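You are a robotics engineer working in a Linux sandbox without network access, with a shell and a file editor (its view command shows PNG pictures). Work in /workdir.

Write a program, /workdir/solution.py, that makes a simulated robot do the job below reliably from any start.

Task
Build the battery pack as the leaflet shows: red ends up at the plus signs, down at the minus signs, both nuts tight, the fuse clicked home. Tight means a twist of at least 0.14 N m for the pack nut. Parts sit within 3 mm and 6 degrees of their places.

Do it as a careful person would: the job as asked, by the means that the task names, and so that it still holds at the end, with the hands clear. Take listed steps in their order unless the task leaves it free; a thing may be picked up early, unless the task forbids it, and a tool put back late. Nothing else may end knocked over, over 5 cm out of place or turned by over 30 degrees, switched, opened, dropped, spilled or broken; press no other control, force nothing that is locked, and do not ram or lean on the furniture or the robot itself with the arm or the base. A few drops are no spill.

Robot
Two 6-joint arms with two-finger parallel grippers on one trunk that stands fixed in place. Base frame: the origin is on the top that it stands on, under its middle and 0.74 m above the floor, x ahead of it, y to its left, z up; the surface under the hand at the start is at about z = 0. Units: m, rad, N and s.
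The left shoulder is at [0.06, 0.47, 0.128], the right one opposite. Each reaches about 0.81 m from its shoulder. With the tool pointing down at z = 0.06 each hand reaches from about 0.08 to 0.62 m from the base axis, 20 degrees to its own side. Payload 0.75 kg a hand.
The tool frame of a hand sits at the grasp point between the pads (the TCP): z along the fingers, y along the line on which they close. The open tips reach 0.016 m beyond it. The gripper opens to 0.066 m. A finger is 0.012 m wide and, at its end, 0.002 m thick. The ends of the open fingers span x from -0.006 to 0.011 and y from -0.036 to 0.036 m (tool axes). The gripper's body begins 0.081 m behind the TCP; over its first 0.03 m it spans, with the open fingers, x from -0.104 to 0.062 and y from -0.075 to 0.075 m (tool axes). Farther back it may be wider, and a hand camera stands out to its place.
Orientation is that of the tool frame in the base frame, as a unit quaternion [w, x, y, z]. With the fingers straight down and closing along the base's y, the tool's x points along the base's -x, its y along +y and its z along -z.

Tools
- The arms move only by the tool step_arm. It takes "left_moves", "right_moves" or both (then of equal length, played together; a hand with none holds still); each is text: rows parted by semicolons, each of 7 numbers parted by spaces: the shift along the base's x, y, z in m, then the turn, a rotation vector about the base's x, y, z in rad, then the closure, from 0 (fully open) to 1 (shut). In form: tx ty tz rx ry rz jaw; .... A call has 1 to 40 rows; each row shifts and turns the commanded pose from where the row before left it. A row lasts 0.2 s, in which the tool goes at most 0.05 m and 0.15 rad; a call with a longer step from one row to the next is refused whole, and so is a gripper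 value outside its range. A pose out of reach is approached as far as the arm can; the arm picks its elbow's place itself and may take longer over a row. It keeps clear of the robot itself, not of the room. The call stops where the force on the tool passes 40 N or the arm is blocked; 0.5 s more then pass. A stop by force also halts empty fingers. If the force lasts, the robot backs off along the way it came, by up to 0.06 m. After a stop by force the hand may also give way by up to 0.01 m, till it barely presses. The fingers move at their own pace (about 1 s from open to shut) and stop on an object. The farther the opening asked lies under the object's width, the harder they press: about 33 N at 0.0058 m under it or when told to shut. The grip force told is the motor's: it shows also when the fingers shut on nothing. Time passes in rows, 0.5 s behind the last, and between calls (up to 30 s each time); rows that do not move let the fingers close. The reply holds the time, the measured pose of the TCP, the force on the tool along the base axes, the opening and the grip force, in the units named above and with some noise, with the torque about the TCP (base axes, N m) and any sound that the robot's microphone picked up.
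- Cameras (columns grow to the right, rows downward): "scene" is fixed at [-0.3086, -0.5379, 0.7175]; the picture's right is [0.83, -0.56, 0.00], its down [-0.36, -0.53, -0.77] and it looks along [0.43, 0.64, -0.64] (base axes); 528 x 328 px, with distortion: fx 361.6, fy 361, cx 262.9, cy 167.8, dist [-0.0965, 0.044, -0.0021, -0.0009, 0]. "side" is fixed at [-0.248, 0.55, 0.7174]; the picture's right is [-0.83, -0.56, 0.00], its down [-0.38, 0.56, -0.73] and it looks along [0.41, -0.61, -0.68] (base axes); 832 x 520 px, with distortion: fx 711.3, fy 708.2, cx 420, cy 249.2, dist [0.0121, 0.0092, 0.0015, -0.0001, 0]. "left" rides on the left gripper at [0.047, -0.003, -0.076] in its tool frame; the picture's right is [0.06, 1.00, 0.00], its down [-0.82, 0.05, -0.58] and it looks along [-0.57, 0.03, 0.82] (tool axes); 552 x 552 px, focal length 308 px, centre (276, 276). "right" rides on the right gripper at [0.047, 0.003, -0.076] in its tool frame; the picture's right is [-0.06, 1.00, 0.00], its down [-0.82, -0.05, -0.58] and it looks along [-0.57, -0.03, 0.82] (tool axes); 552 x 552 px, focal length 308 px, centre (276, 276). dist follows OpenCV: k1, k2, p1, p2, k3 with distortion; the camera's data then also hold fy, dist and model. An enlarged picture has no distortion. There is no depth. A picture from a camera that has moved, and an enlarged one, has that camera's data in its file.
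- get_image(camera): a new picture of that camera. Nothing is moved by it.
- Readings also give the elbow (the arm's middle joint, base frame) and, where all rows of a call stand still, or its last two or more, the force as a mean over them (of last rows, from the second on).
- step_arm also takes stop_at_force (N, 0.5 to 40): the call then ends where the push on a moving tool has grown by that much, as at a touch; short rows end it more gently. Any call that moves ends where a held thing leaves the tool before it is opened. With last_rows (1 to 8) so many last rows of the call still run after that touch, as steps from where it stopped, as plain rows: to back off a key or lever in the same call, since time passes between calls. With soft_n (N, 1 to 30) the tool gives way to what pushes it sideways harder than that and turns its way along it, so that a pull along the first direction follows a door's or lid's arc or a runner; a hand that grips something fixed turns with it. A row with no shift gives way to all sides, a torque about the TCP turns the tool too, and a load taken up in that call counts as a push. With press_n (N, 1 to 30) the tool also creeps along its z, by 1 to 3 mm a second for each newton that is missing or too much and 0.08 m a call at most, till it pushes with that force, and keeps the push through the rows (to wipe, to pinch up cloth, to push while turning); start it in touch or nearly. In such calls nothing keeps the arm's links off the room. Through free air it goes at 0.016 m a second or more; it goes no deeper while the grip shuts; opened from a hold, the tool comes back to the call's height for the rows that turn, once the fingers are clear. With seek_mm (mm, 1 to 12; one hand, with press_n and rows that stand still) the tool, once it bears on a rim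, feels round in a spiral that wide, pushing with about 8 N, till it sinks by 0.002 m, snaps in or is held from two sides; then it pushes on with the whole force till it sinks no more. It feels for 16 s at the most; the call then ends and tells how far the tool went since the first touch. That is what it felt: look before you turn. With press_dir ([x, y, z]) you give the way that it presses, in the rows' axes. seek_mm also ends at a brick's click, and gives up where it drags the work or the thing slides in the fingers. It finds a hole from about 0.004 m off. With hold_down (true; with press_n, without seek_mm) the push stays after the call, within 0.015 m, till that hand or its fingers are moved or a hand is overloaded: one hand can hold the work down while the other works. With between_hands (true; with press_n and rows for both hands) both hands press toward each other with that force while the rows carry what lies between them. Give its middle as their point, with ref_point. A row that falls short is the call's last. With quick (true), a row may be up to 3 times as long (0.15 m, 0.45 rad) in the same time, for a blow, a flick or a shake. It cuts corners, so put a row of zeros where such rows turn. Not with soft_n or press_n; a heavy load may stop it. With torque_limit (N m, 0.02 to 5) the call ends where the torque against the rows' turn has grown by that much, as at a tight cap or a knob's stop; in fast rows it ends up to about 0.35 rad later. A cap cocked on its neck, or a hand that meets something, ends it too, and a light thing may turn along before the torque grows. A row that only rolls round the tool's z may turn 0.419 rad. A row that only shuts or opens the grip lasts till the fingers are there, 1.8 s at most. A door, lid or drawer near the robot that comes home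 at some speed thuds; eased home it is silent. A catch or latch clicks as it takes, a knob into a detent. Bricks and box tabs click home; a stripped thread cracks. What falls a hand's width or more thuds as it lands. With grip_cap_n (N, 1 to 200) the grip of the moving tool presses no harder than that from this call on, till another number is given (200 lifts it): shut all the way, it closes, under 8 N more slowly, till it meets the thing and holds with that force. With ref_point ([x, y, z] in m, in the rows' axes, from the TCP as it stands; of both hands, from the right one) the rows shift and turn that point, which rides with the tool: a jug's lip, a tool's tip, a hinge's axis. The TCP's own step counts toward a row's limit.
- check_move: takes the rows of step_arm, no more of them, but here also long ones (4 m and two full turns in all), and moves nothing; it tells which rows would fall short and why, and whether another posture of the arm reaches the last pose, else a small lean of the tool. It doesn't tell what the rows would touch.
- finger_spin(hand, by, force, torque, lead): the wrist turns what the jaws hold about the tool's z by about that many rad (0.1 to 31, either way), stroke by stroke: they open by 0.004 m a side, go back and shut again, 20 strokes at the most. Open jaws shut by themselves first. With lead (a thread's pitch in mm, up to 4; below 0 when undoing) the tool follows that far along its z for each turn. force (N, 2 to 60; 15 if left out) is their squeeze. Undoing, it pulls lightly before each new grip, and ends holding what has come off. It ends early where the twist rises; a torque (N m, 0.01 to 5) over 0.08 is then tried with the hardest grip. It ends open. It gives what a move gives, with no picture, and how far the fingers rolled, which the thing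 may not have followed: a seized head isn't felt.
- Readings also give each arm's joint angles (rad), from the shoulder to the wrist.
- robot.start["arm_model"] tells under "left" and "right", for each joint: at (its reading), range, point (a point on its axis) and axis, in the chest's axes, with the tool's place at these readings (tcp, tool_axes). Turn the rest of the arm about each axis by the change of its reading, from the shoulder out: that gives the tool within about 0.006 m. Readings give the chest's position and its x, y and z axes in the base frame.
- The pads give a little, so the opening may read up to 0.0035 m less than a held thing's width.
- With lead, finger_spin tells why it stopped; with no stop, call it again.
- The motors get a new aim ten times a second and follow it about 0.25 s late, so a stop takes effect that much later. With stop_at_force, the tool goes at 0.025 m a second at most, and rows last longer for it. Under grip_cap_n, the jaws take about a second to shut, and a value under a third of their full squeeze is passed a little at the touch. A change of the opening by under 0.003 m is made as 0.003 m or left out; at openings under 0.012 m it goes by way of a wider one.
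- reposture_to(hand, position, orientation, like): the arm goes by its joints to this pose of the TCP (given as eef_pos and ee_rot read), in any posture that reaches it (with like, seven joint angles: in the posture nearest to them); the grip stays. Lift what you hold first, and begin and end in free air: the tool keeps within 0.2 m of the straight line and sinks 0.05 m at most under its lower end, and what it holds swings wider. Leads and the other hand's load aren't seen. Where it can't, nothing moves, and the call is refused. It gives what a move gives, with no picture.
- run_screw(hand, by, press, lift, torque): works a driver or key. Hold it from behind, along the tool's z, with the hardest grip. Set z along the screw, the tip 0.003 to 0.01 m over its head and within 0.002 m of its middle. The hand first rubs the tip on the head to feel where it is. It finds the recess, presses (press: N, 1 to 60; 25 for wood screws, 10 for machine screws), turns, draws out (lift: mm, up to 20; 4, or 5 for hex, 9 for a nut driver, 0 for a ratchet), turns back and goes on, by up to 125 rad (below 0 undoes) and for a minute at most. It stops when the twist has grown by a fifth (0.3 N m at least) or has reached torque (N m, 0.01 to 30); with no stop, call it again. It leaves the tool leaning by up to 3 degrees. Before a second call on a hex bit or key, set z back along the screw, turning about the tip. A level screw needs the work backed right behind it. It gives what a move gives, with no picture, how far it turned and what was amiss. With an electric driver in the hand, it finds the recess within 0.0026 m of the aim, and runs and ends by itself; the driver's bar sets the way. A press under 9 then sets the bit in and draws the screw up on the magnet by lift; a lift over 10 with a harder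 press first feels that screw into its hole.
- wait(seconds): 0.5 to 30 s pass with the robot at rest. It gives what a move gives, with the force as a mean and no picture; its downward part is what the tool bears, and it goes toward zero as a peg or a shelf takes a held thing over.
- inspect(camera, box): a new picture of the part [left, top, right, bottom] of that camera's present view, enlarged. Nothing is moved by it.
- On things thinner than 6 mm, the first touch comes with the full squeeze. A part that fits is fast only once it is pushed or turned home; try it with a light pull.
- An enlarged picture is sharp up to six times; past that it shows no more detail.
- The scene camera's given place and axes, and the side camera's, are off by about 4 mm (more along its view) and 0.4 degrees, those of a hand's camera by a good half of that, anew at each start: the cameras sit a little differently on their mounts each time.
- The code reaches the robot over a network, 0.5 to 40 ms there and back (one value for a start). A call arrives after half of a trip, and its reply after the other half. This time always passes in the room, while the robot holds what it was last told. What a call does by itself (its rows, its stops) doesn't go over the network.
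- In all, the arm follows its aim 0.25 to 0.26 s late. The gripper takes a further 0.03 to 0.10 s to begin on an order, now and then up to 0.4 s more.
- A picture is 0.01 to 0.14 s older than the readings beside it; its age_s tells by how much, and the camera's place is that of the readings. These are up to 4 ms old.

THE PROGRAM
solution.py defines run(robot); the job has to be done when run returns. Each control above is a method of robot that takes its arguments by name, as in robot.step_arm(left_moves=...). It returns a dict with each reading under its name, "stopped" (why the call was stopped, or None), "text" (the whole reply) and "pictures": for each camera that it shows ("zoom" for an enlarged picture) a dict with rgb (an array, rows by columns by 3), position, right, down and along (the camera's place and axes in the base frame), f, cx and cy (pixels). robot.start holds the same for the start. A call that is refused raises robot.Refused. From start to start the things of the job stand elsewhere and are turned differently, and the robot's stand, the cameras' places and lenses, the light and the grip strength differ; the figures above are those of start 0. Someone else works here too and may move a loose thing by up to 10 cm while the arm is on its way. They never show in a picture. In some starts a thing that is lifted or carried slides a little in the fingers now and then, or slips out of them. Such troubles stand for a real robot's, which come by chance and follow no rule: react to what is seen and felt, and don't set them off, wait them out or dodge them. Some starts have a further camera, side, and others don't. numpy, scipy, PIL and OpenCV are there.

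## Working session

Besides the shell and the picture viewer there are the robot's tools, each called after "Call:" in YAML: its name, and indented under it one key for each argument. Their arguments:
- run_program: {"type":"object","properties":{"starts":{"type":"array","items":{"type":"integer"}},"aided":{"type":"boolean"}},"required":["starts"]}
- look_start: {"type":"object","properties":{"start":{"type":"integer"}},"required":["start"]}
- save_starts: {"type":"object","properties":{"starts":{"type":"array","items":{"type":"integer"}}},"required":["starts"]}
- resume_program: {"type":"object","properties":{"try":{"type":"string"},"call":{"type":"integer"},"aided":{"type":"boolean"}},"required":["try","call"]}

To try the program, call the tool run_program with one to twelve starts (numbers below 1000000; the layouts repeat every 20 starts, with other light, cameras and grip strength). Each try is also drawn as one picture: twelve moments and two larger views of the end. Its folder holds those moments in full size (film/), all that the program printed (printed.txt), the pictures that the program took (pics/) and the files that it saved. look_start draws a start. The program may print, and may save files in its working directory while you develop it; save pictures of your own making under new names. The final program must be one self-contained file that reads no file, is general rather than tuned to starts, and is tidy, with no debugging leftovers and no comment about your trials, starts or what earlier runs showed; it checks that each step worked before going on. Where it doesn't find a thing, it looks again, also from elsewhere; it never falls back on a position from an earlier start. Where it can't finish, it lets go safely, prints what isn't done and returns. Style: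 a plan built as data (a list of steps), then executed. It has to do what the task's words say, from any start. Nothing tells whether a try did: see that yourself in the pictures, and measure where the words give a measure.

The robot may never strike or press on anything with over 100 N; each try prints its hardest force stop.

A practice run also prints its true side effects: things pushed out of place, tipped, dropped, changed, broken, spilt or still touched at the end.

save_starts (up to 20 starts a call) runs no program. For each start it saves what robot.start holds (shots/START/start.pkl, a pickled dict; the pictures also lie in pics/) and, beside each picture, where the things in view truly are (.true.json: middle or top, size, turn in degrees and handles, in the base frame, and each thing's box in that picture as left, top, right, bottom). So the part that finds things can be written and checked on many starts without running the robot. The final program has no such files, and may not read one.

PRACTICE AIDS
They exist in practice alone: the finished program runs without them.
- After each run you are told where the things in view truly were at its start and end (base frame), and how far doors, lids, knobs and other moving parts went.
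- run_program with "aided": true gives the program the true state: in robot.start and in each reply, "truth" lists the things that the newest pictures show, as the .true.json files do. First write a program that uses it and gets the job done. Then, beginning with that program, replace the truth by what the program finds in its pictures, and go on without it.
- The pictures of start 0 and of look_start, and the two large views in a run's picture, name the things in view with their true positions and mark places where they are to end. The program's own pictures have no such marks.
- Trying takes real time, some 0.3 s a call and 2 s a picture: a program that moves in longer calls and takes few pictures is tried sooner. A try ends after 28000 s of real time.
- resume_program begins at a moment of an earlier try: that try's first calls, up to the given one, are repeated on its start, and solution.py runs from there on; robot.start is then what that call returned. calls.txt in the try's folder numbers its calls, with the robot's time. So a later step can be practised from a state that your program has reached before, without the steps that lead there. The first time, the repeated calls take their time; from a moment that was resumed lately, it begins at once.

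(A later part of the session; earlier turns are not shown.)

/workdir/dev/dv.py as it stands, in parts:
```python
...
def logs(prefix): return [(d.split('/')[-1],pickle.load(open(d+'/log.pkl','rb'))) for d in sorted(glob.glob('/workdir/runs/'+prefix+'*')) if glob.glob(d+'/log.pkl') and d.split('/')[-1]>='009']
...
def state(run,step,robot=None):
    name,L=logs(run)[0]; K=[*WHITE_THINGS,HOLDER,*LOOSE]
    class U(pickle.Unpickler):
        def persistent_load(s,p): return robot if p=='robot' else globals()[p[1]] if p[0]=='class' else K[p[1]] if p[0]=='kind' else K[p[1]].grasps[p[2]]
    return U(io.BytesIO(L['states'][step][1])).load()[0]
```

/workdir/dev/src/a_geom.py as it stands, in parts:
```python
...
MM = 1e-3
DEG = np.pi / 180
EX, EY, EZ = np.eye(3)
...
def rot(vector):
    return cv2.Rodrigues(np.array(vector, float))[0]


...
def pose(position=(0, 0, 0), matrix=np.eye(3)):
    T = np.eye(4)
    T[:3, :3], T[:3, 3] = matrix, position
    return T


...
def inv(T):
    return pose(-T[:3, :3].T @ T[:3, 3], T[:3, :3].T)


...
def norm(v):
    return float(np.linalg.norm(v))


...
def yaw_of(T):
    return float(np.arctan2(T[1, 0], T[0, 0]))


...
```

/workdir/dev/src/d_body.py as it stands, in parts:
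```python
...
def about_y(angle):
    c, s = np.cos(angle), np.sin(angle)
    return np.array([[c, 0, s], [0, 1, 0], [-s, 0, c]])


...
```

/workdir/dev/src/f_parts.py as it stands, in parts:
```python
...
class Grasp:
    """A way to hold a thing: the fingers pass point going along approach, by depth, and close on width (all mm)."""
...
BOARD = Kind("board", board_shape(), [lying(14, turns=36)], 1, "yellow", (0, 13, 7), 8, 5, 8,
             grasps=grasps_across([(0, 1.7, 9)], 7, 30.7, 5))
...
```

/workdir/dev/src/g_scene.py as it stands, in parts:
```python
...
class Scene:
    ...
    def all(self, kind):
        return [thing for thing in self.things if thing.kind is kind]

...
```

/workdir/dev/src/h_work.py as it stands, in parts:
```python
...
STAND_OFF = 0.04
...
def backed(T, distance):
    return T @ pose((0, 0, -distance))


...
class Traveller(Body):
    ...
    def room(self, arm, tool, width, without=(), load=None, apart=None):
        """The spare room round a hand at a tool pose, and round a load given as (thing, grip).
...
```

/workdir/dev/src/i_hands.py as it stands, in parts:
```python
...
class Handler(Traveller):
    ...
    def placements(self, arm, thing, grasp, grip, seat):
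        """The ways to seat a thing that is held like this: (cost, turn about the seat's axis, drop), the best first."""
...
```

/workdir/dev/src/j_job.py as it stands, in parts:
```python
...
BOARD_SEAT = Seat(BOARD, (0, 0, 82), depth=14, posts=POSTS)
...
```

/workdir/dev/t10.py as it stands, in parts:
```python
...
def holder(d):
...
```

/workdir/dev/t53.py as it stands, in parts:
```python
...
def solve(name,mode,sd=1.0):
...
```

```bash
cd /workdir/dev; cat src/b_shape.py src/c_fit.py
```

```text
# ---------------------------------------------------------------- shapes: their edges, what they hide, their room

# A paint is a mix of red, green and blue that is higher on a surface than around it.
RED = (1.0, -0.6, -0.45)
GREEN = (-0.7, 1.0, -0.6)
BLUE = (-0.6, -0.5, 1.0)
ORANGE = (1.0, -0.1, -0.9)
YELLOW = (0.5, 0.3, -0.9)
RED_RIM = (1.0, -0.3, -0.3)
BLUE_RIM = (-0.4, 0.0, 1.0)
DARK = (-0.2, -0.5, -0.2)
WHITE = (0.5, -0.2, 0.3)
NOT_BLUE = (0.6, 0.4, -0.9)
NOT_GREEN = (0.7, -1.0, 0.15)
ANY = (0.0, 0.0, 0.0)
NO_EDGE = np.zeros((0, 12))


def minus(paint):
    return tuple(-c for c in paint)


def straight_edge(a, b, inward, paint, gap):
    """Rows of point, tangent, inward direction and paint."""
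    a, b = np.array(a, float), np.array(b, float)
    count = max(1, int(round(norm(b - a) / gap)))
    points = a + np.outer((np.arange(count) + 0.5) / count, b - a)
    return np.hstack([points, np.tile(np.r_[unit(b - a), inward, paint], (count, 1))])


def round_edge(x, y, z, radius, paint, gap):
    count = max(12, int(round(2 * np.pi * radius / gap)))
    turn = (np.arange(count) + 0.5) * 2 * np.pi / count
    out = np.c_[np.cos(turn), np.sin(turn), np.zeros(count)]
    return np.hstack([out * radius + (x, y, z), np.cross(EZ, out), -out, np.tile(paint, (count, 1))])


class Mark:
    """Edges without a body: they show wherever nothing hides them, and only to an eye that they are facing."""

    solid = False

    def __init__(self, rows, facing=None):
        self.rows, self.facing = rows, facing

    def edges(self, eye):
        return self.rows if self.facing is None or unit(eye - self.rows[0, :3]) @ self.facing > 0.2 else NO_EDGE


class Solid:
    """The convex hull of some corners (mm). Without foot, the edges that it stands on, in its shadow, are left out."""

    solid = True

    def __init__(self, corners, paint=None, gap=3.0, foot=True):
        hull = ConvexHull(np.array(corners) * MM)
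        self.corners, self.triangles = hull.points, hull.points[hull.simplices]
        self.faces = np.unique(hull.equations.round(9), axis=0)
        rims = [np.zeros((0, 18))]
        for i, j in ((i, j) for i, near in enumerate(hull.neighbors) for j in near if paint and i < j):
            one, other = hull.equations[[i, j], :3]
            if norm(one - other) > 1e-6 and (foot or one[2] + other[2] > -1e-6):
                ends = hull.points[np.intersect1d(hull.simplices[i], hull.simplices[j])]
                rows = straight_edge(*ends, -one - other, paint, gap * MM)
                rims.append(np.hstack([rows, np.tile(np.r_[one, other], (len(rows), 1))]))
        self.rims = np.vstack(rims)

    def edges(self, eye):
        one, other = (np.sum((eye - self.rims[:, :3]) * self.rims[:, k:k + 3], axis=1) > 0 for k in (12, 15))
        return self.rims[one != other, :12]

    def hides(self, points, eye):
        height = points @ self.faces[:, :3].T + self.faces[:, 3] + 1e-4
        rate = (eye - points) @ self.faces[:, :3].T
        cross = -height / np.where(np.abs(rate) < 1e-12, 1e-12, rate)
        return np.where(rate < 0, cross, 0).max(1) < np.where(rate >= 0, cross, 1).min(1)

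    def distance(self, points):
        return (points @ self.faces[:, :3].T + self.faces[:, 3]).max(1)

    def skin(self, gap):
        points = []
        for triangle in self.triangles:
            count = int(np.linalg.norm(triangle - np.roll(triangle, 1, axis=0), axis=1).max() / gap) + 1
            shares = [(i, j, count - i - j) for i in range(count + 1) for j in range(count + 1 - i)]
            points.append(np.array(shares) @ triangle / count)
        points = np.vstack([self.corners, *points])
        return points[np.unique((points / gap).round(), axis=0, return_index=True)[1]]


class Rod:
    """A cylinder along the part's z (mm); ends names the ends whose outline shows."""

    solid = True

    def __init__(self, x, y, zs, radius, paint=None, ends=(0, 1), gap=2.0):
        self.at, self.zs, self.radius = np.array([x, y]) * MM, np.array(zs) * MM, radius * MM
        self.paint, self.ends, self.gap = paint, ends, gap * MM
        self.corners = np.array(list(itertools.product((x - radius, x + radius), (y - radius, y + radius), zs))) * MM

    def edges(self, eye):
        if self.paint is None:
            return NO_EDGE
        rows, to_eye = [NO_EDGE], eye[:2] - self.at
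        if norm(to_eye) > 1.3 * self.radius:
            for side in (-1, 1):
                turn = np.arctan2(to_eye[1], to_eye[0]) + side * np.arccos(self.radius / norm(to_eye))
                out = np.array([np.cos(turn), np.sin(turn)])
                ends = [np.r_[self.at + self.radius * out, z] for z in self.zs]
                rows.append(straight_edge(*ends, np.r_[-out, 0], self.paint, self.gap))
        for end in self.ends:
            ring = round_edge(*self.at, self.zs[end], self.radius, self.paint, self.gap)
            wall_shows = np.sum((ring[:, :3] - eye) * ring[:, 6:9], axis=1) > 0
            face_shows = (eye[2] - self.zs[end]) * (2 * end - 1) > 0
            ring[:, 8] = 1 - 2 * end
            rows.append(ring[wall_shows != face_shows])
        return np.vstack(rows)

    def hides(self, points, eye):
        way, off = eye - points, points[:, :2] - self.at
        way[np.abs(way) < 1e-9] = 1e-9
        a, b = np.sum(way[:, :2] ** 2, axis=1), np.sum(way[:, :2] * off, axis=1)
        root = b * b - a * (np.sum(off ** 2, axis=1) - (self.radius - 1e-4) ** 2)
        half = np.sqrt(np.maximum(root, 0))
        z0, z1 = (self.zs[0] + 1e-4 - points[:, 2]) / way[:, 2], (self.zs[1] - 1e-4 - points[:, 2]) / way[:, 2]
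        enter = np.maximum.reduce([(-b - half) / a, np.minimum(z0, z1), np.zeros(len(a))])
        leave = np.minimum.reduce([(-b + half) / a, np.maximum(z0, z1), np.ones(len(a))])
        return (root > 0) & (enter < leave)

    def distance(self, points):
        out = np.linalg.norm(points[:, :2] - self.at, axis=1) - self.radius
        return np.maximum.reduce([out, self.zs[0] - points[:, 2], points[:, 2] - self.zs[1]])

    def skin(self, gap):
        levels = np.linspace(*self.zs, int(np.ptp(self.zs) / gap) + 2)
        return np.vstack([round_edge(*self.at, z, self.radius, ANY, gap)[:, :3] for z in levels])


def box(xs, ys, zs, *look, **more):
    return Solid(list(itertools.product(xs, ys, zs)), *look, **more)


def bevelled(xs, ys, zs, bevel, *look, **more):
    spans = np.array([xs, ys, zs], float)
    return Solid([corner for axis in np.eye(3)
                  for corner in itertools.product(*(spans + np.outer(1 - axis, (bevel, -bevel))))], *look, **more)


def disc(x, y, z, radius, paint, gap=2.0):
    return Mark(round_edge(x * MM, y * MM, z * MM, radius * MM, paint, gap * MM))


def band(z, radius, paint):
    """A border round a cylinder, with the paint above it."""
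    rows = round_edge(0, 0, z * MM, radius * MM, paint, 1.5 * MM)
    rows[:, 6:9] = EZ
    return Mark(rows)


def polygon(corners, paint, gap, facing=None):
    corners = np.array(corners) * MM
    return Mark(np.vstack([straight_edge(a, b, unit(corners.mean(0) - (a + b) / 2), paint, gap * MM)
                           for a, b in zip(corners, np.roll(corners, -1, axis=0))]), facing)


def patch(xs, ys, z, paint, gap=2.0):
    return polygon([(xs[0], ys[0], z), (xs[1], ys[0], z), (xs[1], ys[1], z), (xs[0], ys[1], z)], paint, gap)


class Shape:
    """Pieces in one frame."""

    def __init__(self, *pieces):
        self.pieces, self.solids = pieces, [piece for piece in pieces if piece.solid]
        self.corners = np.vstack([piece.corners for piece in self.solids] or [np.zeros(3)])
        self.middle = (self.corners.min(0) + self.corners.max(0)) / 2
        self.radius = np.linalg.norm(self.corners - self.middle, axis=1).max()

    def edges(self, eye):
        rows = np.vstack([piece.edges(eye) for piece in self.pieces])
        return rows[~self.hides(rows[:, :3], eye)]

    def hides(self, points, eye):
        hidden, way = np.zeros(len(points), bool), points - eye
        off = np.linalg.norm(np.cross(way, self.middle - eye), axis=1)
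        near = np.flatnonzero(off <= self.radius * np.linalg.norm(way, axis=1))
        for piece in self.solids if len(near) else ():
            hidden[near] |= piece.hides(points[near], eye)
        return hidden

    def distance(self, points):
        """How far each point is from the shape, at the least."""
        distance = np.linalg.norm(points - self.middle, axis=1) - self.radius
        near = np.flatnonzero(distance < 0.03)
        if len(near):
            distance[near] = np.min([piece.distance(points[near]) for piece in self.solids], axis=0)
        return distance

    def skin(self, gap):
        return np.vstack([piece.skin(gap) for piece in self.solids])


class Placed:
    """A shape as a piece of another one; unless it is shown, it only hides things and takes room."""

    solid = True

    def __init__(self, shape, T, shown):
        self.shape, self.pose, self.back, self.shown = shape, T, inv(T), shown
        self.corners = apply(T, shape.corners)

    def edges(self, eye):
        if not self.shown:
            return NO_EDGE
        rows, turn = self.shape.edges(apply(self.back, eye)), self.back[:3, :3]
        return np.hstack([apply(self.pose, rows[:, :3]), rows[:, 3:6] @ turn, rows[:, 6:9] @ turn, rows[:, 9:]])

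    def hides(self, points, eye):
        return self.shape.hides(apply(self.back, points), apply(self.back, eye))

    def distance(self, points):
        return self.shape.distance(apply(self.back, points))
# ---------------------------------------------------------------- fitting shapes to pictures

class View:
    """A picture with its camera's pose; cover lists (shape, pose) of things that may be in the way."""

    def __init__(self, picture, camera, cover=()):
        self.rgb = picture["rgb"].astype(np.float32)
        self.f, self.centre = picture["f"], np.array([picture["cx"], picture["cy"]]) - 0.5
        self.camera, self.cover = camera, list(cover)
        self.size = np.array(self.rgb.shape[1::-1])
        self.blurs = {}

    def behind(self, cover):
        """The same picture with more things in the way."""
        view = copy.copy(self)
        view.cover = self.cover + list(cover)
        return view

    def blurred(self, width):
        if width not in self.blurs:
            self.blurs[width] = cv2.GaussianBlur(self.rgb, (0, 0), width)
        return self.blurs[width]

    def project(self, points):
        local = apply(inv(self.camera), points)
        return self.centre + self.f * local[..., :2] / np.maximum(local[..., 2:], 1e-3)

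    def scale(self, point):
        """Pixels to the metre at a point."""
        return self.f / max(apply(inv(self.camera), point)[2], 0.03)

    def on_level(self, pixels, z):
        pixels = (np.asarray(pixels, float) - self.centre) / self.f
        ray = np.concatenate([pixels, np.ones(pixels.shape[:-1] + (1,))], axis=-1) @ self.camera[:3, :3].T
        return self.camera[:3, 3] + ray * (z - self.camera[2, 3]) / np.minimum(ray[..., 2:], -1e-3)

    def shows(self, points):
        """Which of the points are in the picture and not behind its cover."""
        pixels = self.project(points)
        shown = np.all((pixels > 3) & (pixels < self.size - 4), axis=1)
        for shape, T in self.cover:
            back = inv(T)
            shown &= ~shape.hides(apply(back, points), apply(back, self.camera[:3, 3]))
        return shown

    def sample(self, pixels, blur=0.6):
        pixels = np.asarray(pixels, np.float32)
        return cv2.remap(self.blurred(blur), pixels[..., 0], pixels[..., 1], cv2.INTER_LINEAR,
                         borderMode=cv2.BORDER_REPLICATE)

    def outline(self, shape, T):
        """The shape's visible edge points: in its own frame, in the picture, outward normals, paints."""
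        rows = shape.edges(apply(inv(T), self.camera[:3, 3]))
        rows = rows[self.shows(apply(T, rows[:, :3]))]
        pixels, ahead, inside = (self.project(apply(T, rows[:, :3] + 1e-4 * step))
                                 for step in (0, rows[:, 3:6], rows[:, 6:9]))
        normals = (ahead - pixels)[:, ::-1] * (1, -1)
        normals /= np.maximum(np.linalg.norm(normals, axis=1, keepdims=True), 1e-9)
        normals *= np.where(np.sum(normals * (inside - pixels), axis=1) > 0, -1, 1)[:, None]
        return rows[:, :3], pixels, normals, rows[:, 9:]

    def exposure(self, shape, T):
        """The share of the shape's edges that this picture would show."""
        rows = shape.edges(apply(inv(T), self.camera[:3, 3]))
        return float(np.mean(self.shows(apply(T, rows[:, :3])))) if len(rows) else 0.0


def contrast(step, paints):
    """How well colour steps (inside less outside; points by tries by rgb) agree with the paints."""
    plain = 0.4 * np.sqrt(np.einsum("ntc,ntc->nt", step, step))
    return np.where(np.any(paints, axis=1)[:, None], (step @ paints[:, :, None].astype(np.float32))[..., 0], plain)


def find_edges(view, shape, T, reach):
    """For each visible edge point, how far out along its normal the edge is seen (pixels), or nan."""
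    points, pixels, normals, paints = view.outline(shape, T)
    if not len(points):
        return points, pixels, normals, np.zeros(0)
    offsets = np.arange(-reach - 1, reach + 1.01, 0.5)
    profile = view.sample(pixels[:, None] + offsets[None, :, None] * normals[:, None])
    score, offsets = contrast(profile[:, :-4] - profile[:, 4:], paints), offsets[2:-2]
    peaks = (score[:, 1:-1] >= score[:, :-2]) & (score[:, 1:-1] > score[:, 2:]) & (score[:, 1:-1] > 9)
    liking = peaks * np.sqrt(np.abs(score[:, 1:-1])) * np.exp(-0.5 * (offsets[1:-1] / reach) ** 2)
    best, rows = liking.argmax(1) + 1, np.arange(len(points))
    before, top, after = (score[rows, best + k] for k in (-1, 0, 1))
    found = offsets[best] + 0.25 * (before - after) / np.minimum(before - 2 * top + after, -1e-6)
    return points, pixels, normals, np.where(peaks.any(1), found, np.nan)


def snap(view, shape, guesses, reach, across=EZ):
    """Slide each guessed pose by up to reach, square to across, to where its edges match; the best come first."""
    flats = swing(EZ, across)[:, :2].T
    span = reach * view.scale(guesses[0][:3, 3])
    steps = int(np.clip(span / 1.5, 2, 14))
    slides = np.array([pair for pair in itertools.product(range(-steps, steps + 1), repeat=2)
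                       if np.hypot(*pair) <= steps]) @ flats * reach / steps
    stride = round(max(1.5, span / steps) * 2) / 2
    ranked = []
    for T in guesses:
        points, _, normals, paints = view.outline(shape, T)
        if len(points) < 12:
            continue
        some = slice(None, None, max(1, len(points) // 120))
        pixels, out = view.project(apply(T, points[some])[:, None] + slides), stride * normals[some, None]
        step = view.sample(pixels - out, 0.6 * stride) - view.sample(pixels + out, 0.6 * stride)
        score = np.clip(contrast(step, paints[some]), -10, 35).mean(0) * len(points) / (len(points) + 15)
        score *= 1 - 0.15 * np.sum(slides ** 2, axis=1) / reach ** 2
        ranked.append((score.max(), shifted(T, slides[score.argmax()])))
    return [T for _, T in sorted(ranked, key=lambda pair: -pair[0])]


class Fit:
    """A fitted pose, the share and number of edge points that agree, and what they tell (information)."""

    def __init__(self, T, share=0.0, count=0, information=np.zeros((6, 6))):
        self.pose, self.share, self.count, self.information = T, share, count, information

    @property
    def merit(self):
        return self.share * self.count / (self.count + 8)


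def best_of(fits):
    return max(fits, key=lambda found: found.merit, default=Fit(np.eye(4)))


def fit(view, shape, T, spread, prior=None, reaches=(6, 4, 3, 2, 2), axes=np.eye(3)):
    """Fit the shape's pose; spread is how far it may be from prior, along (mm) and about (degrees) the axes."""
    prior = T if prior is None else prior
    to_axes = np.kron(np.eye(2), axes.T @ prior[:3, :3]) / (np.array(spread) * np.repeat([MM, DEG], 3))[:, None]
    stiffness = to_axes.T @ to_axes
    for reach in reaches:
        points, pixels, normals, gaps = find_edges(view, shape, T, reach)
        total, seen = len(gaps), np.isfinite(gaps)
        if seen.sum() < 8:
            return Fit(T)
        points, pixels, normals, gaps = points[seen], pixels[seen], normals[seen], gaps[seen]
        moved = points + 1e-6 * np.concatenate([np.eye(3)[:, None] + 0 * points, np.cross(np.eye(3)[:, None], points)])
        slopes = 1e6 * np.sum((view.project(apply(T, moved)) - pixels) * normals, axis=2).T
        away, step = six_of(inv(prior) @ T), np.zeros(6)
        for scale in np.geomspace(reach, max(0.7, reach / 4), 5):
            weights = 1 / (1 + ((gaps - slopes @ step) / scale) ** 2) ** 2
            information = slopes.T @ (weights[:, None] * slopes)
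            step = np.linalg.solve(information + stiffness, slopes.T @ (weights * gaps) - stiffness @ away)
        T = T @ nudge(step)
    agree = int(np.sum(np.abs(gaps - slopes @ step) < max(1.0, 0.25 * MM * view.scale(T[:3, 3]))))
    return Fit(T, agree / total, agree, information)


def polish(view, shape, found, spread, prior, tilts):
    """Try the fit again from poses tilted by each of these angles, since a steep view tells little of the tilt."""
    for tilt in tilts:
        middle = pose(apply(found.pose, shape.middle * (1, 1, 0.6)))
        turns = [pose(matrix=rot(tilt * DEG * np.array([np.cos(way), np.sin(way), 0]))) for way in np.arange(6) * 60 * DEG]
        found = best_of([found] + [fit(view, shape, middle @ turn @ inv(middle) @ found.pose, spread, prior, (5, 3, 2, 2))
                                   for turn in turns])
    return found
```

```bash
cd /workdir/runs; ls | tail -14; for s in 2 3 16; do echo "== $s"; grep -h "stroke\|step 1[1-7]\|TROUBLE\|twists\|>>" 027_start$s/trace.txt | cut -c1-190 | awk '/step 11/{p=1} p' | head -60; done
```

```text
026_start7
026_start9
027_start11
027_start12
027_start13
027_start14
027_start16
027_start17
027_start18
027_start19
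027_start2
027_start3
027_start4
027_start8
== 2
[302   543] ==== step 11 put on a nut
[374   630] ==== step 12 run a nut down
[383   651]   stroke 0 None 5.495
[386   658]   stroke 1 None 4.408
[389   666]   stroke 2 None 3.829
[394   676]   stroke 3 None 3.358
[399   687]   stroke 4 None 3.148
[403   698]   stroke 5 None 2.058
[407   706]   stroke 6 None 1.709
[410   715]   stroke 7 None 1.15
[411   719]    >> step_arm stopped in row 10 (right hand): the torque grew by the amount asked; the commanded pose is now the measured one ['stopped in row 10 (right hand): the torque grew b
[413   722]   stroke 8 stopped in row 10 (right hand): the torque grew by the amount asked; the commanded pose is now the measured one 0.503
[416   725] ==== step 13 put on a nut
[448   771] ==== step 14 run a nut down
[458   793]   stroke 0 None 4.183
[463   804]   stroke 1 None 3.593
[466   812]   stroke 2 None 2.497
[471   823]   stroke 3 None 2.333
[476   832]   stroke 4 None 1.642
[479   840]   stroke 5 None 1.268
[484   852]   stroke 6 None 0.267
[486   857]    >> step_arm stopped in row 9 (right hand): the torque grew by the amount asked; the commanded pose is now the measured one ['stopped in row 9 (right hand): the torque grew by 
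[488   859]   stroke 7 stopped in row 9 (right hand): the torque grew by the amount asked; the commanded pose is now the measured one -0.131
[491   863] ==== step 15 tighten the second nut
[514   902]   twists [0.07] [('holder', [202, 8, 47], 139.0, 0), ('ck nut', [163, 42, 89], 100.0, 0), ('ck nut', [242, -26, 89], 51.0, 0)]
[526   916]   twists [0.07 0.08] [('holder', [202, 9, 47], 138.0, 0), ('ck nut', [164, 44, 89], 65.0, 0), ('ck nut', [241, -26, 89], 51.0, 0)]
[537   929]   twists [0.07 0.08 0.12] [('holder', [203, 10, 47], 136.0, 0), ('ck nut', [166, 46, 89], 30.0, 0), ('ck nut', [241, -26, 89], 50.0, 0)]
[550   945]   twists [0.07 0.08 0.12 0.14] [('holder', [204, 11, 47], 135.0, 0), ('ck nut', [167, 48, 89], -1.0, 0), ('ck nut', [240, -26, 89], 49.0, 0)]
[561   958]   twists [0.07 0.08 0.12 0.14 0.2 ] [('holder', [204, 13, 47], 133.0, 0), ('ck nut', [169, 51, 89], -28.0, 0), ('ck nut', [239, -25, 89], 48.0, 0)]
[568   970] ==== step 16 tighten the first nut
[587  1002]   twists [0.21] [('holder', [204, 12, 47], 132.0, 0), ('ck nut', [169, 51, 89], -29.0, 0), ('ck nut', [238, -26, 89], 46.0, 0)]
[593  1016] ==== step 17 push in the fuse
[616  1049]    >> step_arm None ['heard: snap']
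== 3
[618  1040] ==== step 11 put on a nut
[695  1136] ==== step 12 run a nut down
[703  1156]   stroke 0 None 4.03
[708  1168]   stroke 1 None 4.133
[711  1175]   stroke 2 None 3.05
[714  1182]   stroke 3 None 2.616
[719  1192]   stroke 4 None 1.32
[723  1201]   stroke 5 None 0.673
[728  1213]   stroke 6 None 0.591
[733  1222]   stroke 7 None -0.496
[736  1229]    >> step_arm stopped in row 10 (right hand): the torque grew by the amount asked; the commanded pose is now the measured one ['stopped in row 10 (right hand): the torque grew b
[738  1232]   stroke 8 stopped in row 10 (right hand): the torque grew by the amount asked; the commanded pose is now the measured one -0.869
[741  1236] ==== step 13 put on a nut
[895  1440] ==== step 14 run a nut down
[906  1462]   stroke 0 None 3.228
[911  1472]   stroke 1 None 2.056
[914  1482]   stroke 2 None 2.11
[919  1493]   stroke 3 None 0.73
[922  1503]   stroke 4 None 0.197
[925  1512]   stroke 5 None -0.344
[928  1520]   stroke 6 None -0.989
[929  1525]    >> step_arm stopped in row 12 (right hand): the held thing left the tool; the commanded pose is now the measured one ['stopped in row 12 (right hand): the held thing left the 
[931  1528] TROUBLE the nut is not where it was
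[945  1555] TROUBLE no way is clear for the left hand
[960  1588] TROUBLE no way is clear for the left hand
[975  1620] TROUBLE no way is clear for the left hand
[990  1653] TROUBLE no way is clear for the left hand
[1005  1686] TROUBLE no way is clear for the left hand
[1021  1727] TROUBLE no way is clear for the right hand
== 16
[321   593] ==== step 11 put on a nut
[372   658] ==== step 12 run a nut down
[380   680]   stroke 0 None 6.356
[384   689]   stroke 1 None 5.38
[389   699]   stroke 2 None 5.27
[392   708]   stroke 3 None 4.422
[395   718]   stroke 4 None 3.972
[399   729]   stroke 5 None 3.168
[403   738]   stroke 6 None 2.375
[408   748]   stroke 7 None 2.001
[410   753]    >> step_arm stopped in row 8 (right hand): the torque grew by the amount asked; the commanded pose is now the measured one ['stopped in row 8 (right hand): the torque grew by 
[412   755]   stroke 8 stopped in row 8 (right hand): the torque grew by the amount asked; the commanded pose is now the measured one 1.69
[415   759] ==== step 13 put on a nut
[417   767] TROUBLE the nut is not where it was
[468   842] ==== step 14 run a nut down
[477   863]   stroke 0 None 4.656
[482   873]   stroke 1 None 3.981
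[486   883]   stroke 2 None 3.713
[490   893]   stroke 3 None 3.345
[495   904]   stroke 4 None 2.091
[499   913]   stroke 5 None 2.151
[504   923]   stroke 6 None 0.914
[506   929]    >> step_arm stopped in row 11 (right hand): the torque grew by the amount asked; the commanded pose is now the measured one ['stopped in row 11 (right hand): the torque grew b
[508   932]   stroke 7 stopped in row 11 (right hand): the torque grew by the amount asked; the commanded pose is now the measured one 0.729
[511   936] ==== step 15 tighten the second nut
[534   975]   twists [0.1] [('holder', [225, 8, 47], 138.0, 0), ('ck nut', [187, 43, 89], -20.0, 0), ('ck nut', [264, -27, 89], 178.0, 0)]
[547   990]   twists [0.1  0.09] [('holder', [225, 8, 47], 138.0, 0), ('ck nut', [187, 43, 89], -49.0, 0), ('ck nut', [264, -27, 89], 178.0, 0)]
[559  1004]   twists [0.1  0.09 0.12] [('holder', [225, 8, 47], 138.0, 0), ('ck nut', [186, 43, 89], -77.0, 0), ('ck nut', [264, -26, 89], 179.0, 0)]
[569  1016]   twists [0.1  0.09 0.12 0.17] [('holder', [226, 9, 47], 137.0, 0), ('ck nut', [188, 44, 89], -106.0, 0), ('ck nut', [264, -27, 89], 179.0, 0)]
[581  1031]   twists [0.1  0.09 0.12 0.17 0.2 ] [('holder', [226, 10, 47], 136.0, 0), ('ck nut', [189, 46, 89], -133.0, 0), ('ck nut', [264, -27, 89], 179.0, 0)]
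[590  1047] ==== step 16 tighten the first nut
[611  1080]   twists [0.2] [('holder', [226, 10, 47], 136.0, 0), ('ck nut', [189, 46, 89], -133.0, 0), ('ck nut', [264, -26, 89], 177.0, 0)]
[618  1093] ==== step 17 push in the fuse
[646  1131]    >> step_arm None ['heard: snap']
```

```bash
cd /workdir/runs; grep -h "stroke\|step 1[1-7]\|TROUBLE\|twists" 027_start19/trace.txt | cut -c1-150 | awk '/step 11/{p=1} p' | sed 's/\[(.holder.*//' | awk '!/twists/ || length($0)>75 || NR%6==0' | head -50; echo; grep -h "twists" 02[67]_start*/trace.txt | grep -o "twists \[[-0-9. ]*\]" | grep -v "[0-9] .*[0-9] " | awk '{print $2}' | sort | uniq -c | sort -k2 | awk '{printf "%s×%s ", $2,$1}'
```

```text
[325   614] ==== step 11 put on a nut
[352   655] ==== step 12 run a nut down
[360   673]   stroke 0 None 4.747
[365   683]   stroke 1 None 3.967
[369   694]   stroke 2 None 2.938
[373   703]   stroke 3 None 2.339
[378   715]   stroke 4 None 1.516
[383   726]   stroke 5 None 1.472
[387   735]   stroke 6 None 1.165
[391   744]   stroke 7 None 0.664
[394   751]   stroke 8 stopped in row 10 (right hand): the torque grew by the amount asked; the commanded pose is now the measured one -0.614
[397   755] ==== step 13 put on a nut
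[426   796] ==== step 14 run a nut down
[434   815]   stroke 0 None 3.879
[439   822]   stroke 1 stopped in row 6 (right hand): the held thing left the tool; the commanded pose is now the measured one 3.714
[444   832]   stroke 2 None 3.57
[448   842]   stroke 3 None 2.712
[453   848]   stroke 4 stopped in row 4 (right hand): the held thing left the tool; the commanded pose is now the measured one 2.114
[456   852] ==== step 15 tighten the second nut
[524   948]   twists [0.04 0.03 0.03 0.03 0.04] 
[590  1028]   twists [0.04 0.03 0.03 0.03 0.04 0.03 0.05 0.04 0.03 0.03 0.03] 
[601  1041]   twists [0.04 0.03 0.03 0.03 0.04 0.03 0.05 0.04 0.03 0.03 0.03 0.02] 
[608  1058] TROUBLE the nut does not get tight
[677  1156]   twists [0.02 0.01 0.01 0.01] 
[733  1224]   twists [ 0.02  0.01  0.01  0.01 -0.    0.02  0.01  0.04  0.03] 
[746  1239]   twists [ 0.02  0.01  0.01  0.01 -0.    0.02  0.01  0.04  0.03  0.02] 
[759  1255]   twists [ 0.02  0.01  0.01  0.01 -0.    0.02  0.01  0.04  0.03  0.02  0.02] 
[772  1271]   twists [ 0.02  0.01  0.01  0.01 -0.    0.02  0.01  0.04  0.03  0.02  0.02  0.05] 
[780  1286] TROUBLE the nut does not get tight
[836  1370]   twists [0.01 0.03 0.02] 
[902  1452]   twists [0.01 0.03 0.02 0.02 0.04 0.05 0.05 0.06 0.1 ] 
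[924  1478]   twists [0.01 0.03 0.02 0.02 0.04 0.05 0.05 0.06 0.1  0.09 0.12] 
[934  1490]   twists [0.01 0.03 0.02 0.02 0.04 0.05 0.05 0.06 0.1  0.09 0.12 0.16] 
[941  1504] ==== step 16 tighten the first nut
[971  1546]   twists [0.2  0.21] 
[978  1561] ==== step 17 push in the fuse

[0.01×1 [0.01]×1 [0.02×1 [0.02]×1 [0.04×1 [0.04]×1 [0.07×1 [0.07]×1 [0.08×2 [0.08]×2 [0.09]×1 [0.1×2 [0.11×3 [0.11]×3 [0.12×2 [0.12]×3 [0.14×1 [0.14]×1 [0.15×2 [0.15]×2 [0.1]×2 [0.2×2 [0.21]×5 [0.22]×1 [0.23]×1 [0.24]×1 [0.26]×1 [0.2]×4 
```

```bash
cd /workdir/dev; cat dv.py; cat calls.py; cat t51.py
```

```text
import glob,pickle,re,sys
def trace(*a): print(*a)
def keep(*a,**k): pass
for _f in sorted(glob.glob('/workdir/dev/src/*.py')): exec(open(_f).read())
np.set_printoptions(precision=2, suppress=True, linewidth=200)
def logs(prefix): return [(d.split('/')[-1],pickle.load(open(d+'/log.pkl','rb'))) for d in sorted(glob.glob('/workdir/runs/'+prefix+'*')) if glob.glob(d+'/log.pkl') and d.split('/')[-1]>='009']
def kept(prefix,label):
    out=[]
    for name,L in logs(prefix):
        for v in L['views']:
            if re.search(label,v['label']):
                rgb=cv2.imdecode(np.frombuffer(v['rgb'],np.uint8),1)[:,:,::-1]
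                V=View(dict(rgb=rgb,f=v['f'],cx=v['cx'],cy=v['cy']),v['camera'])
                r=[c['reply'] for c in L['calls'][:v['n']] if 'left_gripper_width' in c['reply']]
                if len(v['cover'])>=2 and r:
                    ws=[r[-1][s+'_gripper_width'] for s in('left','right')]
                    V.cover=[(Hand.at(w).cover if norm((T-V.camera)[:3,3])<0.1 else Hand.at(w).shape,T) for w,T in zip(ws,v['cover'][:2])]
                V.name,V.n,V.label,V.T,V.rec,V.truth=name,v['n'],v['label'],v['items'][0][0] if v['items'] else None,v,L['calls'][v['n']-1]['reply'].get('truth')
                out.append(V)
    return out
def refine_dims(make,p0,items,spread=(9,9,9,5,5,5),prior=1.0,rounds=4):
    """items: [view,T]; joint fit of the dims p and all poses"""
    p=np.array(p0,float); items=[[v,T] for v,T in items]
    for it in range(rounds):
        S=make(*p); H=np.diag(np.ones(len(p))/np.square(prior)); g=-H@(p-p0); tot=[]
        for item in items:
            v=item[0]; F=fit(v,S,item[1],spread,reaches=(4,3,2,2)); T=item[1]=F.pose; tot.append(F.share)
            P,px,n,gap=find_edges(v,S,T,3); ok=np.isfinite(gap); P,px,n,gap=P[ok],px[ok],n[ok],gap[ok]
            moved=P+1e-6*np.concatenate([np.eye(3)[:,None]+0*P,np.cross(np.eye(3)[:,None],P)])
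            A=1e6*np.sum((v.project(apply(T,moved))-px)*n,axis=2).T; B=[]
            for k in range(len(p)):
                q=p.copy(); q[k]+=0.01; S2=make(*q); P2=np.vstack([pc.edges(apply(inv(T),v.camera[:3,3])) for pc in S2.pieces])[:,:3]
                P2=P2[np.argmin(np.linalg.norm(P[:,None]-P2,axis=2),axis=1)]; d=np.sum((v.project(apply(T,P2))-px)*n,axis=1)/0.01
                B.append(np.where(np.linalg.norm(P2-P,axis=1)<5e-5,d,0))
            B=np.array(B).T; w=1/(1+(gap/1.2)**2)**2/4
            AA=A.T@(w[:,None]*A)+np.diag(1/(np.array(spread)*np.repeat([MM,DEG],3))**2); AB=A.T@(w[:,None]*B); K=np.linalg.solve(AA,AB)
            H+=B.T@(w[:,None]*B)-AB.T@K; g+=B.T@(w*gap)-K.T@(A.T@(w*gap))
        p+=np.linalg.solve(H,g); print(p,'sd',np.sqrt(np.diag(np.linalg.inv(H))),'share',np.mean(tot).round(3))
    return p,items
def sheet(items,cols=4,w=450):
    out=[]
    for v,pairs in items:
        im=v.rgb.astype(np.uint8)[:,:,::-1].copy(); k=w/max(im.shape[:2]); im=cv2.resize(im,None,fx=k,fy=k,interpolation=cv2.INTER_AREA if k<1 else cv2.INTER_CUBIC)
        for S,T in pairs:
            P,px,n,f=find_edges(v,S,T,2)
            for p,ff in zip(px,f): cv2.circle(im,tuple(((p+.5)*k*16-8).astype(int)),14,(0,255,255) if abs(ff)<1 else (255,0,255),-1,cv2.LINE_AA,4)
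        o=np.zeros((w,w,3),np.uint8); o[:im.shape[0],:im.shape[1]]=im[:w,:w]
        for c,t in(((0,0,0),3),((0,255,255),1)): cv2.putText(o,f"{getattr(v,'name','')} {getattr(v,'n','')}",(3,14),0,.5,c,t)
        out.append(o)
    while len(out)%cols: out.append(np.zeros((w,w,3),np.uint8))
    cv2.imwrite('/workdir/dev/t.png',np.vstack([np.hstack(out[i:i+cols]) for i in range(0,len(out),cols)]))
import io
def state(run,step,robot=None):
    name,L=logs(run)[0]; K=[*WHITE_THINGS,HOLDER,*LOOSE]
    class U(pickle.Unpickler):
        def persistent_load(s,p): return robot if p=='robot' else globals()[p[1]] if p[0]=='class' else K[p[1]] if p[0]=='kind' else K[p[1]].grasps[p[2]]
    return U(io.BytesIO(L['states'][step][1])).load()[0]
# calls.py RUN a b : the calls a..b in short
import sys,pickle,glob,numpy as np
np.set_printoptions(precision=1,suppress=True,linewidth=200)
L=pickle.load(open(sorted(glob.glob('/workdir/runs/'+sys.argv[1]+'*'))[0]+'/log.pkl','rb'))
for n in range(int(sys.argv[2]),int(sys.argv[3])+1):
    c=L['calls'][n-1]; r=c['reply']; s=[k[:-6] for k in c['args'] if k.endswith('_moves')]
    if not s: print(n,c['name'],[(t['name'][-6:],[round(1000*x) for x in t['centre']],t['yaw'],t['tilt']) for t in r.get('truth') or () if len(sys.argv)>4 and any(w in t['name'] for w in sys.argv[4:])]); continue
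    s=s[0]; rows=np.array([[float(x) for x in row.split()] for row in c['args'][s+'_moves'].split(';')])
    print(n,s,len(rows),'sum',rows[:,:3].sum(0)*1e3,'jaw',rows[-1,6],'->',np.array(r[s+'_eef_pos'])*1e3,'F',np.array(r[s+'_force']),'w',r[s+'_gripper_width'],(r['stopped'] or '')[:60])
from dv import *
def nums(s): return np.array([float(x) for x in s.split()])
for name,L in logs(sys.argv[1]):
    lines=open('/workdir/runs/'+name+'/trace.txt').read().split('\n'); step=0
    for i,l in enumerate(lines):
        m=re.search(r'==== step (\d+)',l)
        if m: step=int(m[1])
        if ' over [' in l and step in eval(sys.argv[2]):
            g=lambda s: nums(re.findall(r'\[([^\[\]]*)\]',s)[-1])
            over=g(l); n=int(l[1:].split()[0]); c=L['calls'][n]; s=[k[:-6] for k in c['args'] if k.endswith('_moves')][0]
            nxt=[x for x in lines[i+1:i+4] if 'steer' in x or 'entered' in x]
            if len(nxt)<2: continue
            st,e=g(nxt[0]),g(nxt[1]); q=np.array(c['reply'][s+'_joint angles'])[JOINTS]; q0=np.array(L['calls'][n-1]['reply'][s+'_joint angles'])[JOINTS]
            sg=1 if s=='left' else -1; rad=np.array([np.cos(q[0]),-sg*np.sin(q[0]),0]); tan=np.cross(EZ,rad); B=-np.array([rad,tan,EZ])
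            print(name[4:].ljust(8),step,s[0],'OK  ' if e[2]>-3.5 else 'FAIL','over',B@over[:3],'steer',B@st[:3],'ent',B@e[:3],'dq',((q-q0)/DEG)[1:5],'elbow',round(q[2]/DEG))
```

```bash
cd /workdir/dev; for s in 13 14; do grep -h "step 10\|step 9 \|TROUBLE\|aside\|pick \|sight board" ../runs/027_start$s/trace.txt | awk '/step 9/{p=1} p' | cut -c1-170 | head -9; done; cat > t55.py <<'E'
from dv import *
for run in ('027_start13','027_start14'):
    job=state(run,10); name,L=logs(run)[0]
    b=job.scene.all(BOARD)[0]
    V=[v for v in L['views'] if v['label']=='survey'][-1]
    Ts=[T for T,_ in V['items']]
    tr=[c['reply']['truth'] for c in L['calls'] if c['reply'].get('truth')]
    t=[x for T in tr[-6:] for x in T if 'board' in x['name']][-1]; print(run,t['centre'],t['yaw'],t['tilt'],'holder',job.holder.pose[:2,3],yaw_of(job.holder.pose)/DEG,'known',b.pose[:3,3])
    b.pose=min(Ts,key=lambda T:norm(T[:3,3]-t['centre'])+0.0*T[2,2]); print(b.pose)
    G=[]
    for lean in (0,20,-20,35,-35):
      for way in (1,-1):
        G.append((f'y lean{lean} way{way}',Grasp((0,1.7,9),about_y(lean*DEG)@-EZ,way*EY,7,30.7,5)))
        for y,w in((-9,23.1),(13,15)): G.append((f'x{y} lean{lean} way{way}',Grasp((0,y,9),rot(lean*DEG*EX)@-EZ,way*EX,7,w,5)))
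    for n,g in G:
        for arm in job.arms:
            T=b.pose@g.pose; q=[arm.chain.solve(backed(T,k)) for k in(0,STAND_OFF)]
            if any(x is None for x in q): continue
            r=min(job.room(arm,backed(T,k),g.opening,[b]) for k in (0,0.02))
            if r>-0.0015: print('  ',n,arm.side,round(r/MM,1),round(T[2,2],2),bool(job.placements(arm,b,g,inv(g.pose),BOARD_SEAT)))
E
python t55.py
```

```text
[231   469] ==== step 9 put on the contact plate
[231   469] pick plate right [ 350.96 -140.47   12.94] yaw -90.994
[260   512] ==== step 10 put on the board
[260   512] TROUBLE no board can be picked up
[275   547]   sight board 0.119 33 moved [ 0.02 -1.08  3.85  3.2   7.83  1.  ] [249.92  16.04  86.38]
[275   547] TROUBLE no board can be picked up
[291   583]   sight board 0.123 37 moved [-3.23  4.36  6.22 -0.85 -0.49  0.14] [247.59  21.43  88.49]
[291   583] TROUBLE no board can be picked up
[307   619]   sight board 0.124 37 moved [-4.38  3.66  2.78 -2.36 -3.27  0.09] [246.11  20.84  85.19]
[232   463] ==== step 9 put on the contact plate
[232   463] pick plate right [ 288.74 -126.27   12.6 ] yaw -100.259
[262   505] ==== step 10 put on the board
[262   505] TROUBLE no board can be picked up
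[278   545]   sight board 0.124 36 moved [ 0.17 -0.52  3.61 -0.77  1.35 -0.04] [198.52  30.16  86.14]
[278   545] TROUBLE no board can be picked up
[294   587]   sight board 0.091 26 moved [ 0.51 -1.93  5.76  1.58 -2.05 -0.33] [199.24  28.42  88.19]
[294   587] TROUBLE no board can be picked up
[310   624]   sight board 0.092 28 moved [-6.45 -1.13  5.8   1.33 -3.28 -0.11] [192.48  29.34  88.36]
027_start13 [0.298, -0.064, 0.016] -157.0 8 holder [0.25 0.02] -23.739333149857384 known [ 0.3  -0.07  0.01]
[[-0.93  0.37 -0.04  0.3 ]
 [-0.38 -0.91  0.16 -0.06]
 [ 0.02  0.16  0.99  0.01]
 [ 0.    0.    0.    1.  ]]
   x13 lean0 way1 right -0.9 -0.99 False
   x-9 lean-20 way1 right -0.6 -0.98 False
   x13 lean-20 way1 right 7.9 -0.98 False
   x-9 lean-20 way-1 right -0.6 -0.98 False
   x13 lean-20 way-1 right 8.0 -0.98 False
   x-9 lean-35 way1 right 1.0 -0.9 False
   x13 lean-35 way1 right 7.1 -0.9 False
   x-9 lean-35 way-1 right 1.2 -0.9 False
   x13 lean-35 way-1 right 7.2 -0.9 False
027_start14 [0.161, -0.059, 0.016] -18.0 18 holder [0.2  0.03] 172.59297199404753 known [ 0.16 -0.06  0.01]
[[ 0.94  0.33  0.01  0.16]
 [-0.32  0.89  0.33 -0.06]
 [ 0.1  -0.31  0.95  0.01]
 [ 0.    0.    0.    1.  ]]
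   x-9 lean20 way1 left 1.8 -0.99 True
   x13 lean20 way1 left 0.9 -0.99 True
   x-9 lean20 way-1 left 1.8 -0.99 True
   x-9 lean20 way-1 right 1.8 -0.99 False
   x13 lean20 way-1 left 0.9 -0.99 True
   x13 lean20 way-1 right 0.9 -0.99 False
   x-9 lean35 way1 right 2.5 -0.95 False
   x13 lean35 way1 left -0.2 -0.95 False
   x13 lean35 way1 right -0.2 -0.95 False
   x-9 lean35 way-1 right 2.3 -0.95 False
   x13 lean35 way-1 left -0.2 -0.95 False
   x13 lean35 way-1 right -0.2 -0.95 False
```

```bash
cd /workdir/runs; for d in 0[12]*; do [ -f $d/trace.txt ] && awk -v d=$d '/==== step/{s=$0; sub(/.*==== step /,"",s)} /\] pick /{p++} /slipped out/{print d, "step", s, "pick#", p, $0}' $d/trace.txt; done | cut -c1-170; echo; for d in 02[5-7]*; do awk -v d=$d '/==== step/{s=$0; sub(/.*==== step /,"",s)} /TROUBLE/&&!/no way is clear/&&!/can be picked/{t=$0; sub(/.*TROUBLE/,"",t); if(t!=last) printf "%s: %s:%s | ", d, substr(s,1,2), t; last=t} END{print ""}' $d/trace.txt; done | grep . | sed 's/\(| \)0[0-9]*_start[0-9]*: /\1/g' | cut -c1-260
```

```text
027_start19 step 2 set the holder pick# 1 [ 34   103] TROUBLE the holder slipped out of the fingers
027_start3 step 4 put in a cell pick# 3 [103   263] TROUBLE the cell slipped out of the fingers

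026_start10: 9 : the plate does not go in | 9 : the plate is not seen in the fingers | 
026_start15: 4 : the cell does not sit | 13: the left arm does not reach | 13: the nut does not go in | 16: the left hand is held up | 
026_start3: 0 : the holder is not where it was | 0 : the left arm does not reach | 0 : the holder is not where it was | 0 : the left arm does not reach | 
026_start4: 15: a move was stopped: out of reach | 
026_start5: 4 : the cell does not sit | 4 : a move was stopped: stopped in row 6 (right hand): the force on the tool passed its limit at 40 N (the readings are from after the stop); the commanded pose is now the measured one | 12: the nut is not where it was |
026_start7: 6 : the cell does not sit | 9 : a move was stopped: stopped in row 10 (right hand): the held thing left the tool; the commanded pose is now the measured one | 
027_start11: 11: the nut does not go in | 12: the nut is not where it was | 12: the holder or the leaflet is not seen | 
027_start12: 12: the nut is not where it was | 14: the right arm does not reach | 
027_start16: 13: the nut is not where it was | 
027_start17: 5 : the cell does not go in | 12: the nut is not where it was | 
027_start18: 9 : the holder is not where it was | 9 : the holder or the leaflet is not seen | 
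027_start19: 2 : the holder slipped out of the fingers | 15: the nut does not get tight | 
027_start3: 0 : the pictures of the holder disagree | 4 : the cell slipped out of the fingers | 5 : the cell does not go in | 14: the nut is not where it was | 
027_start4: 14: the nut is not where it was | 
027_start8: 0 : the pictures of the holder disagree | 
```

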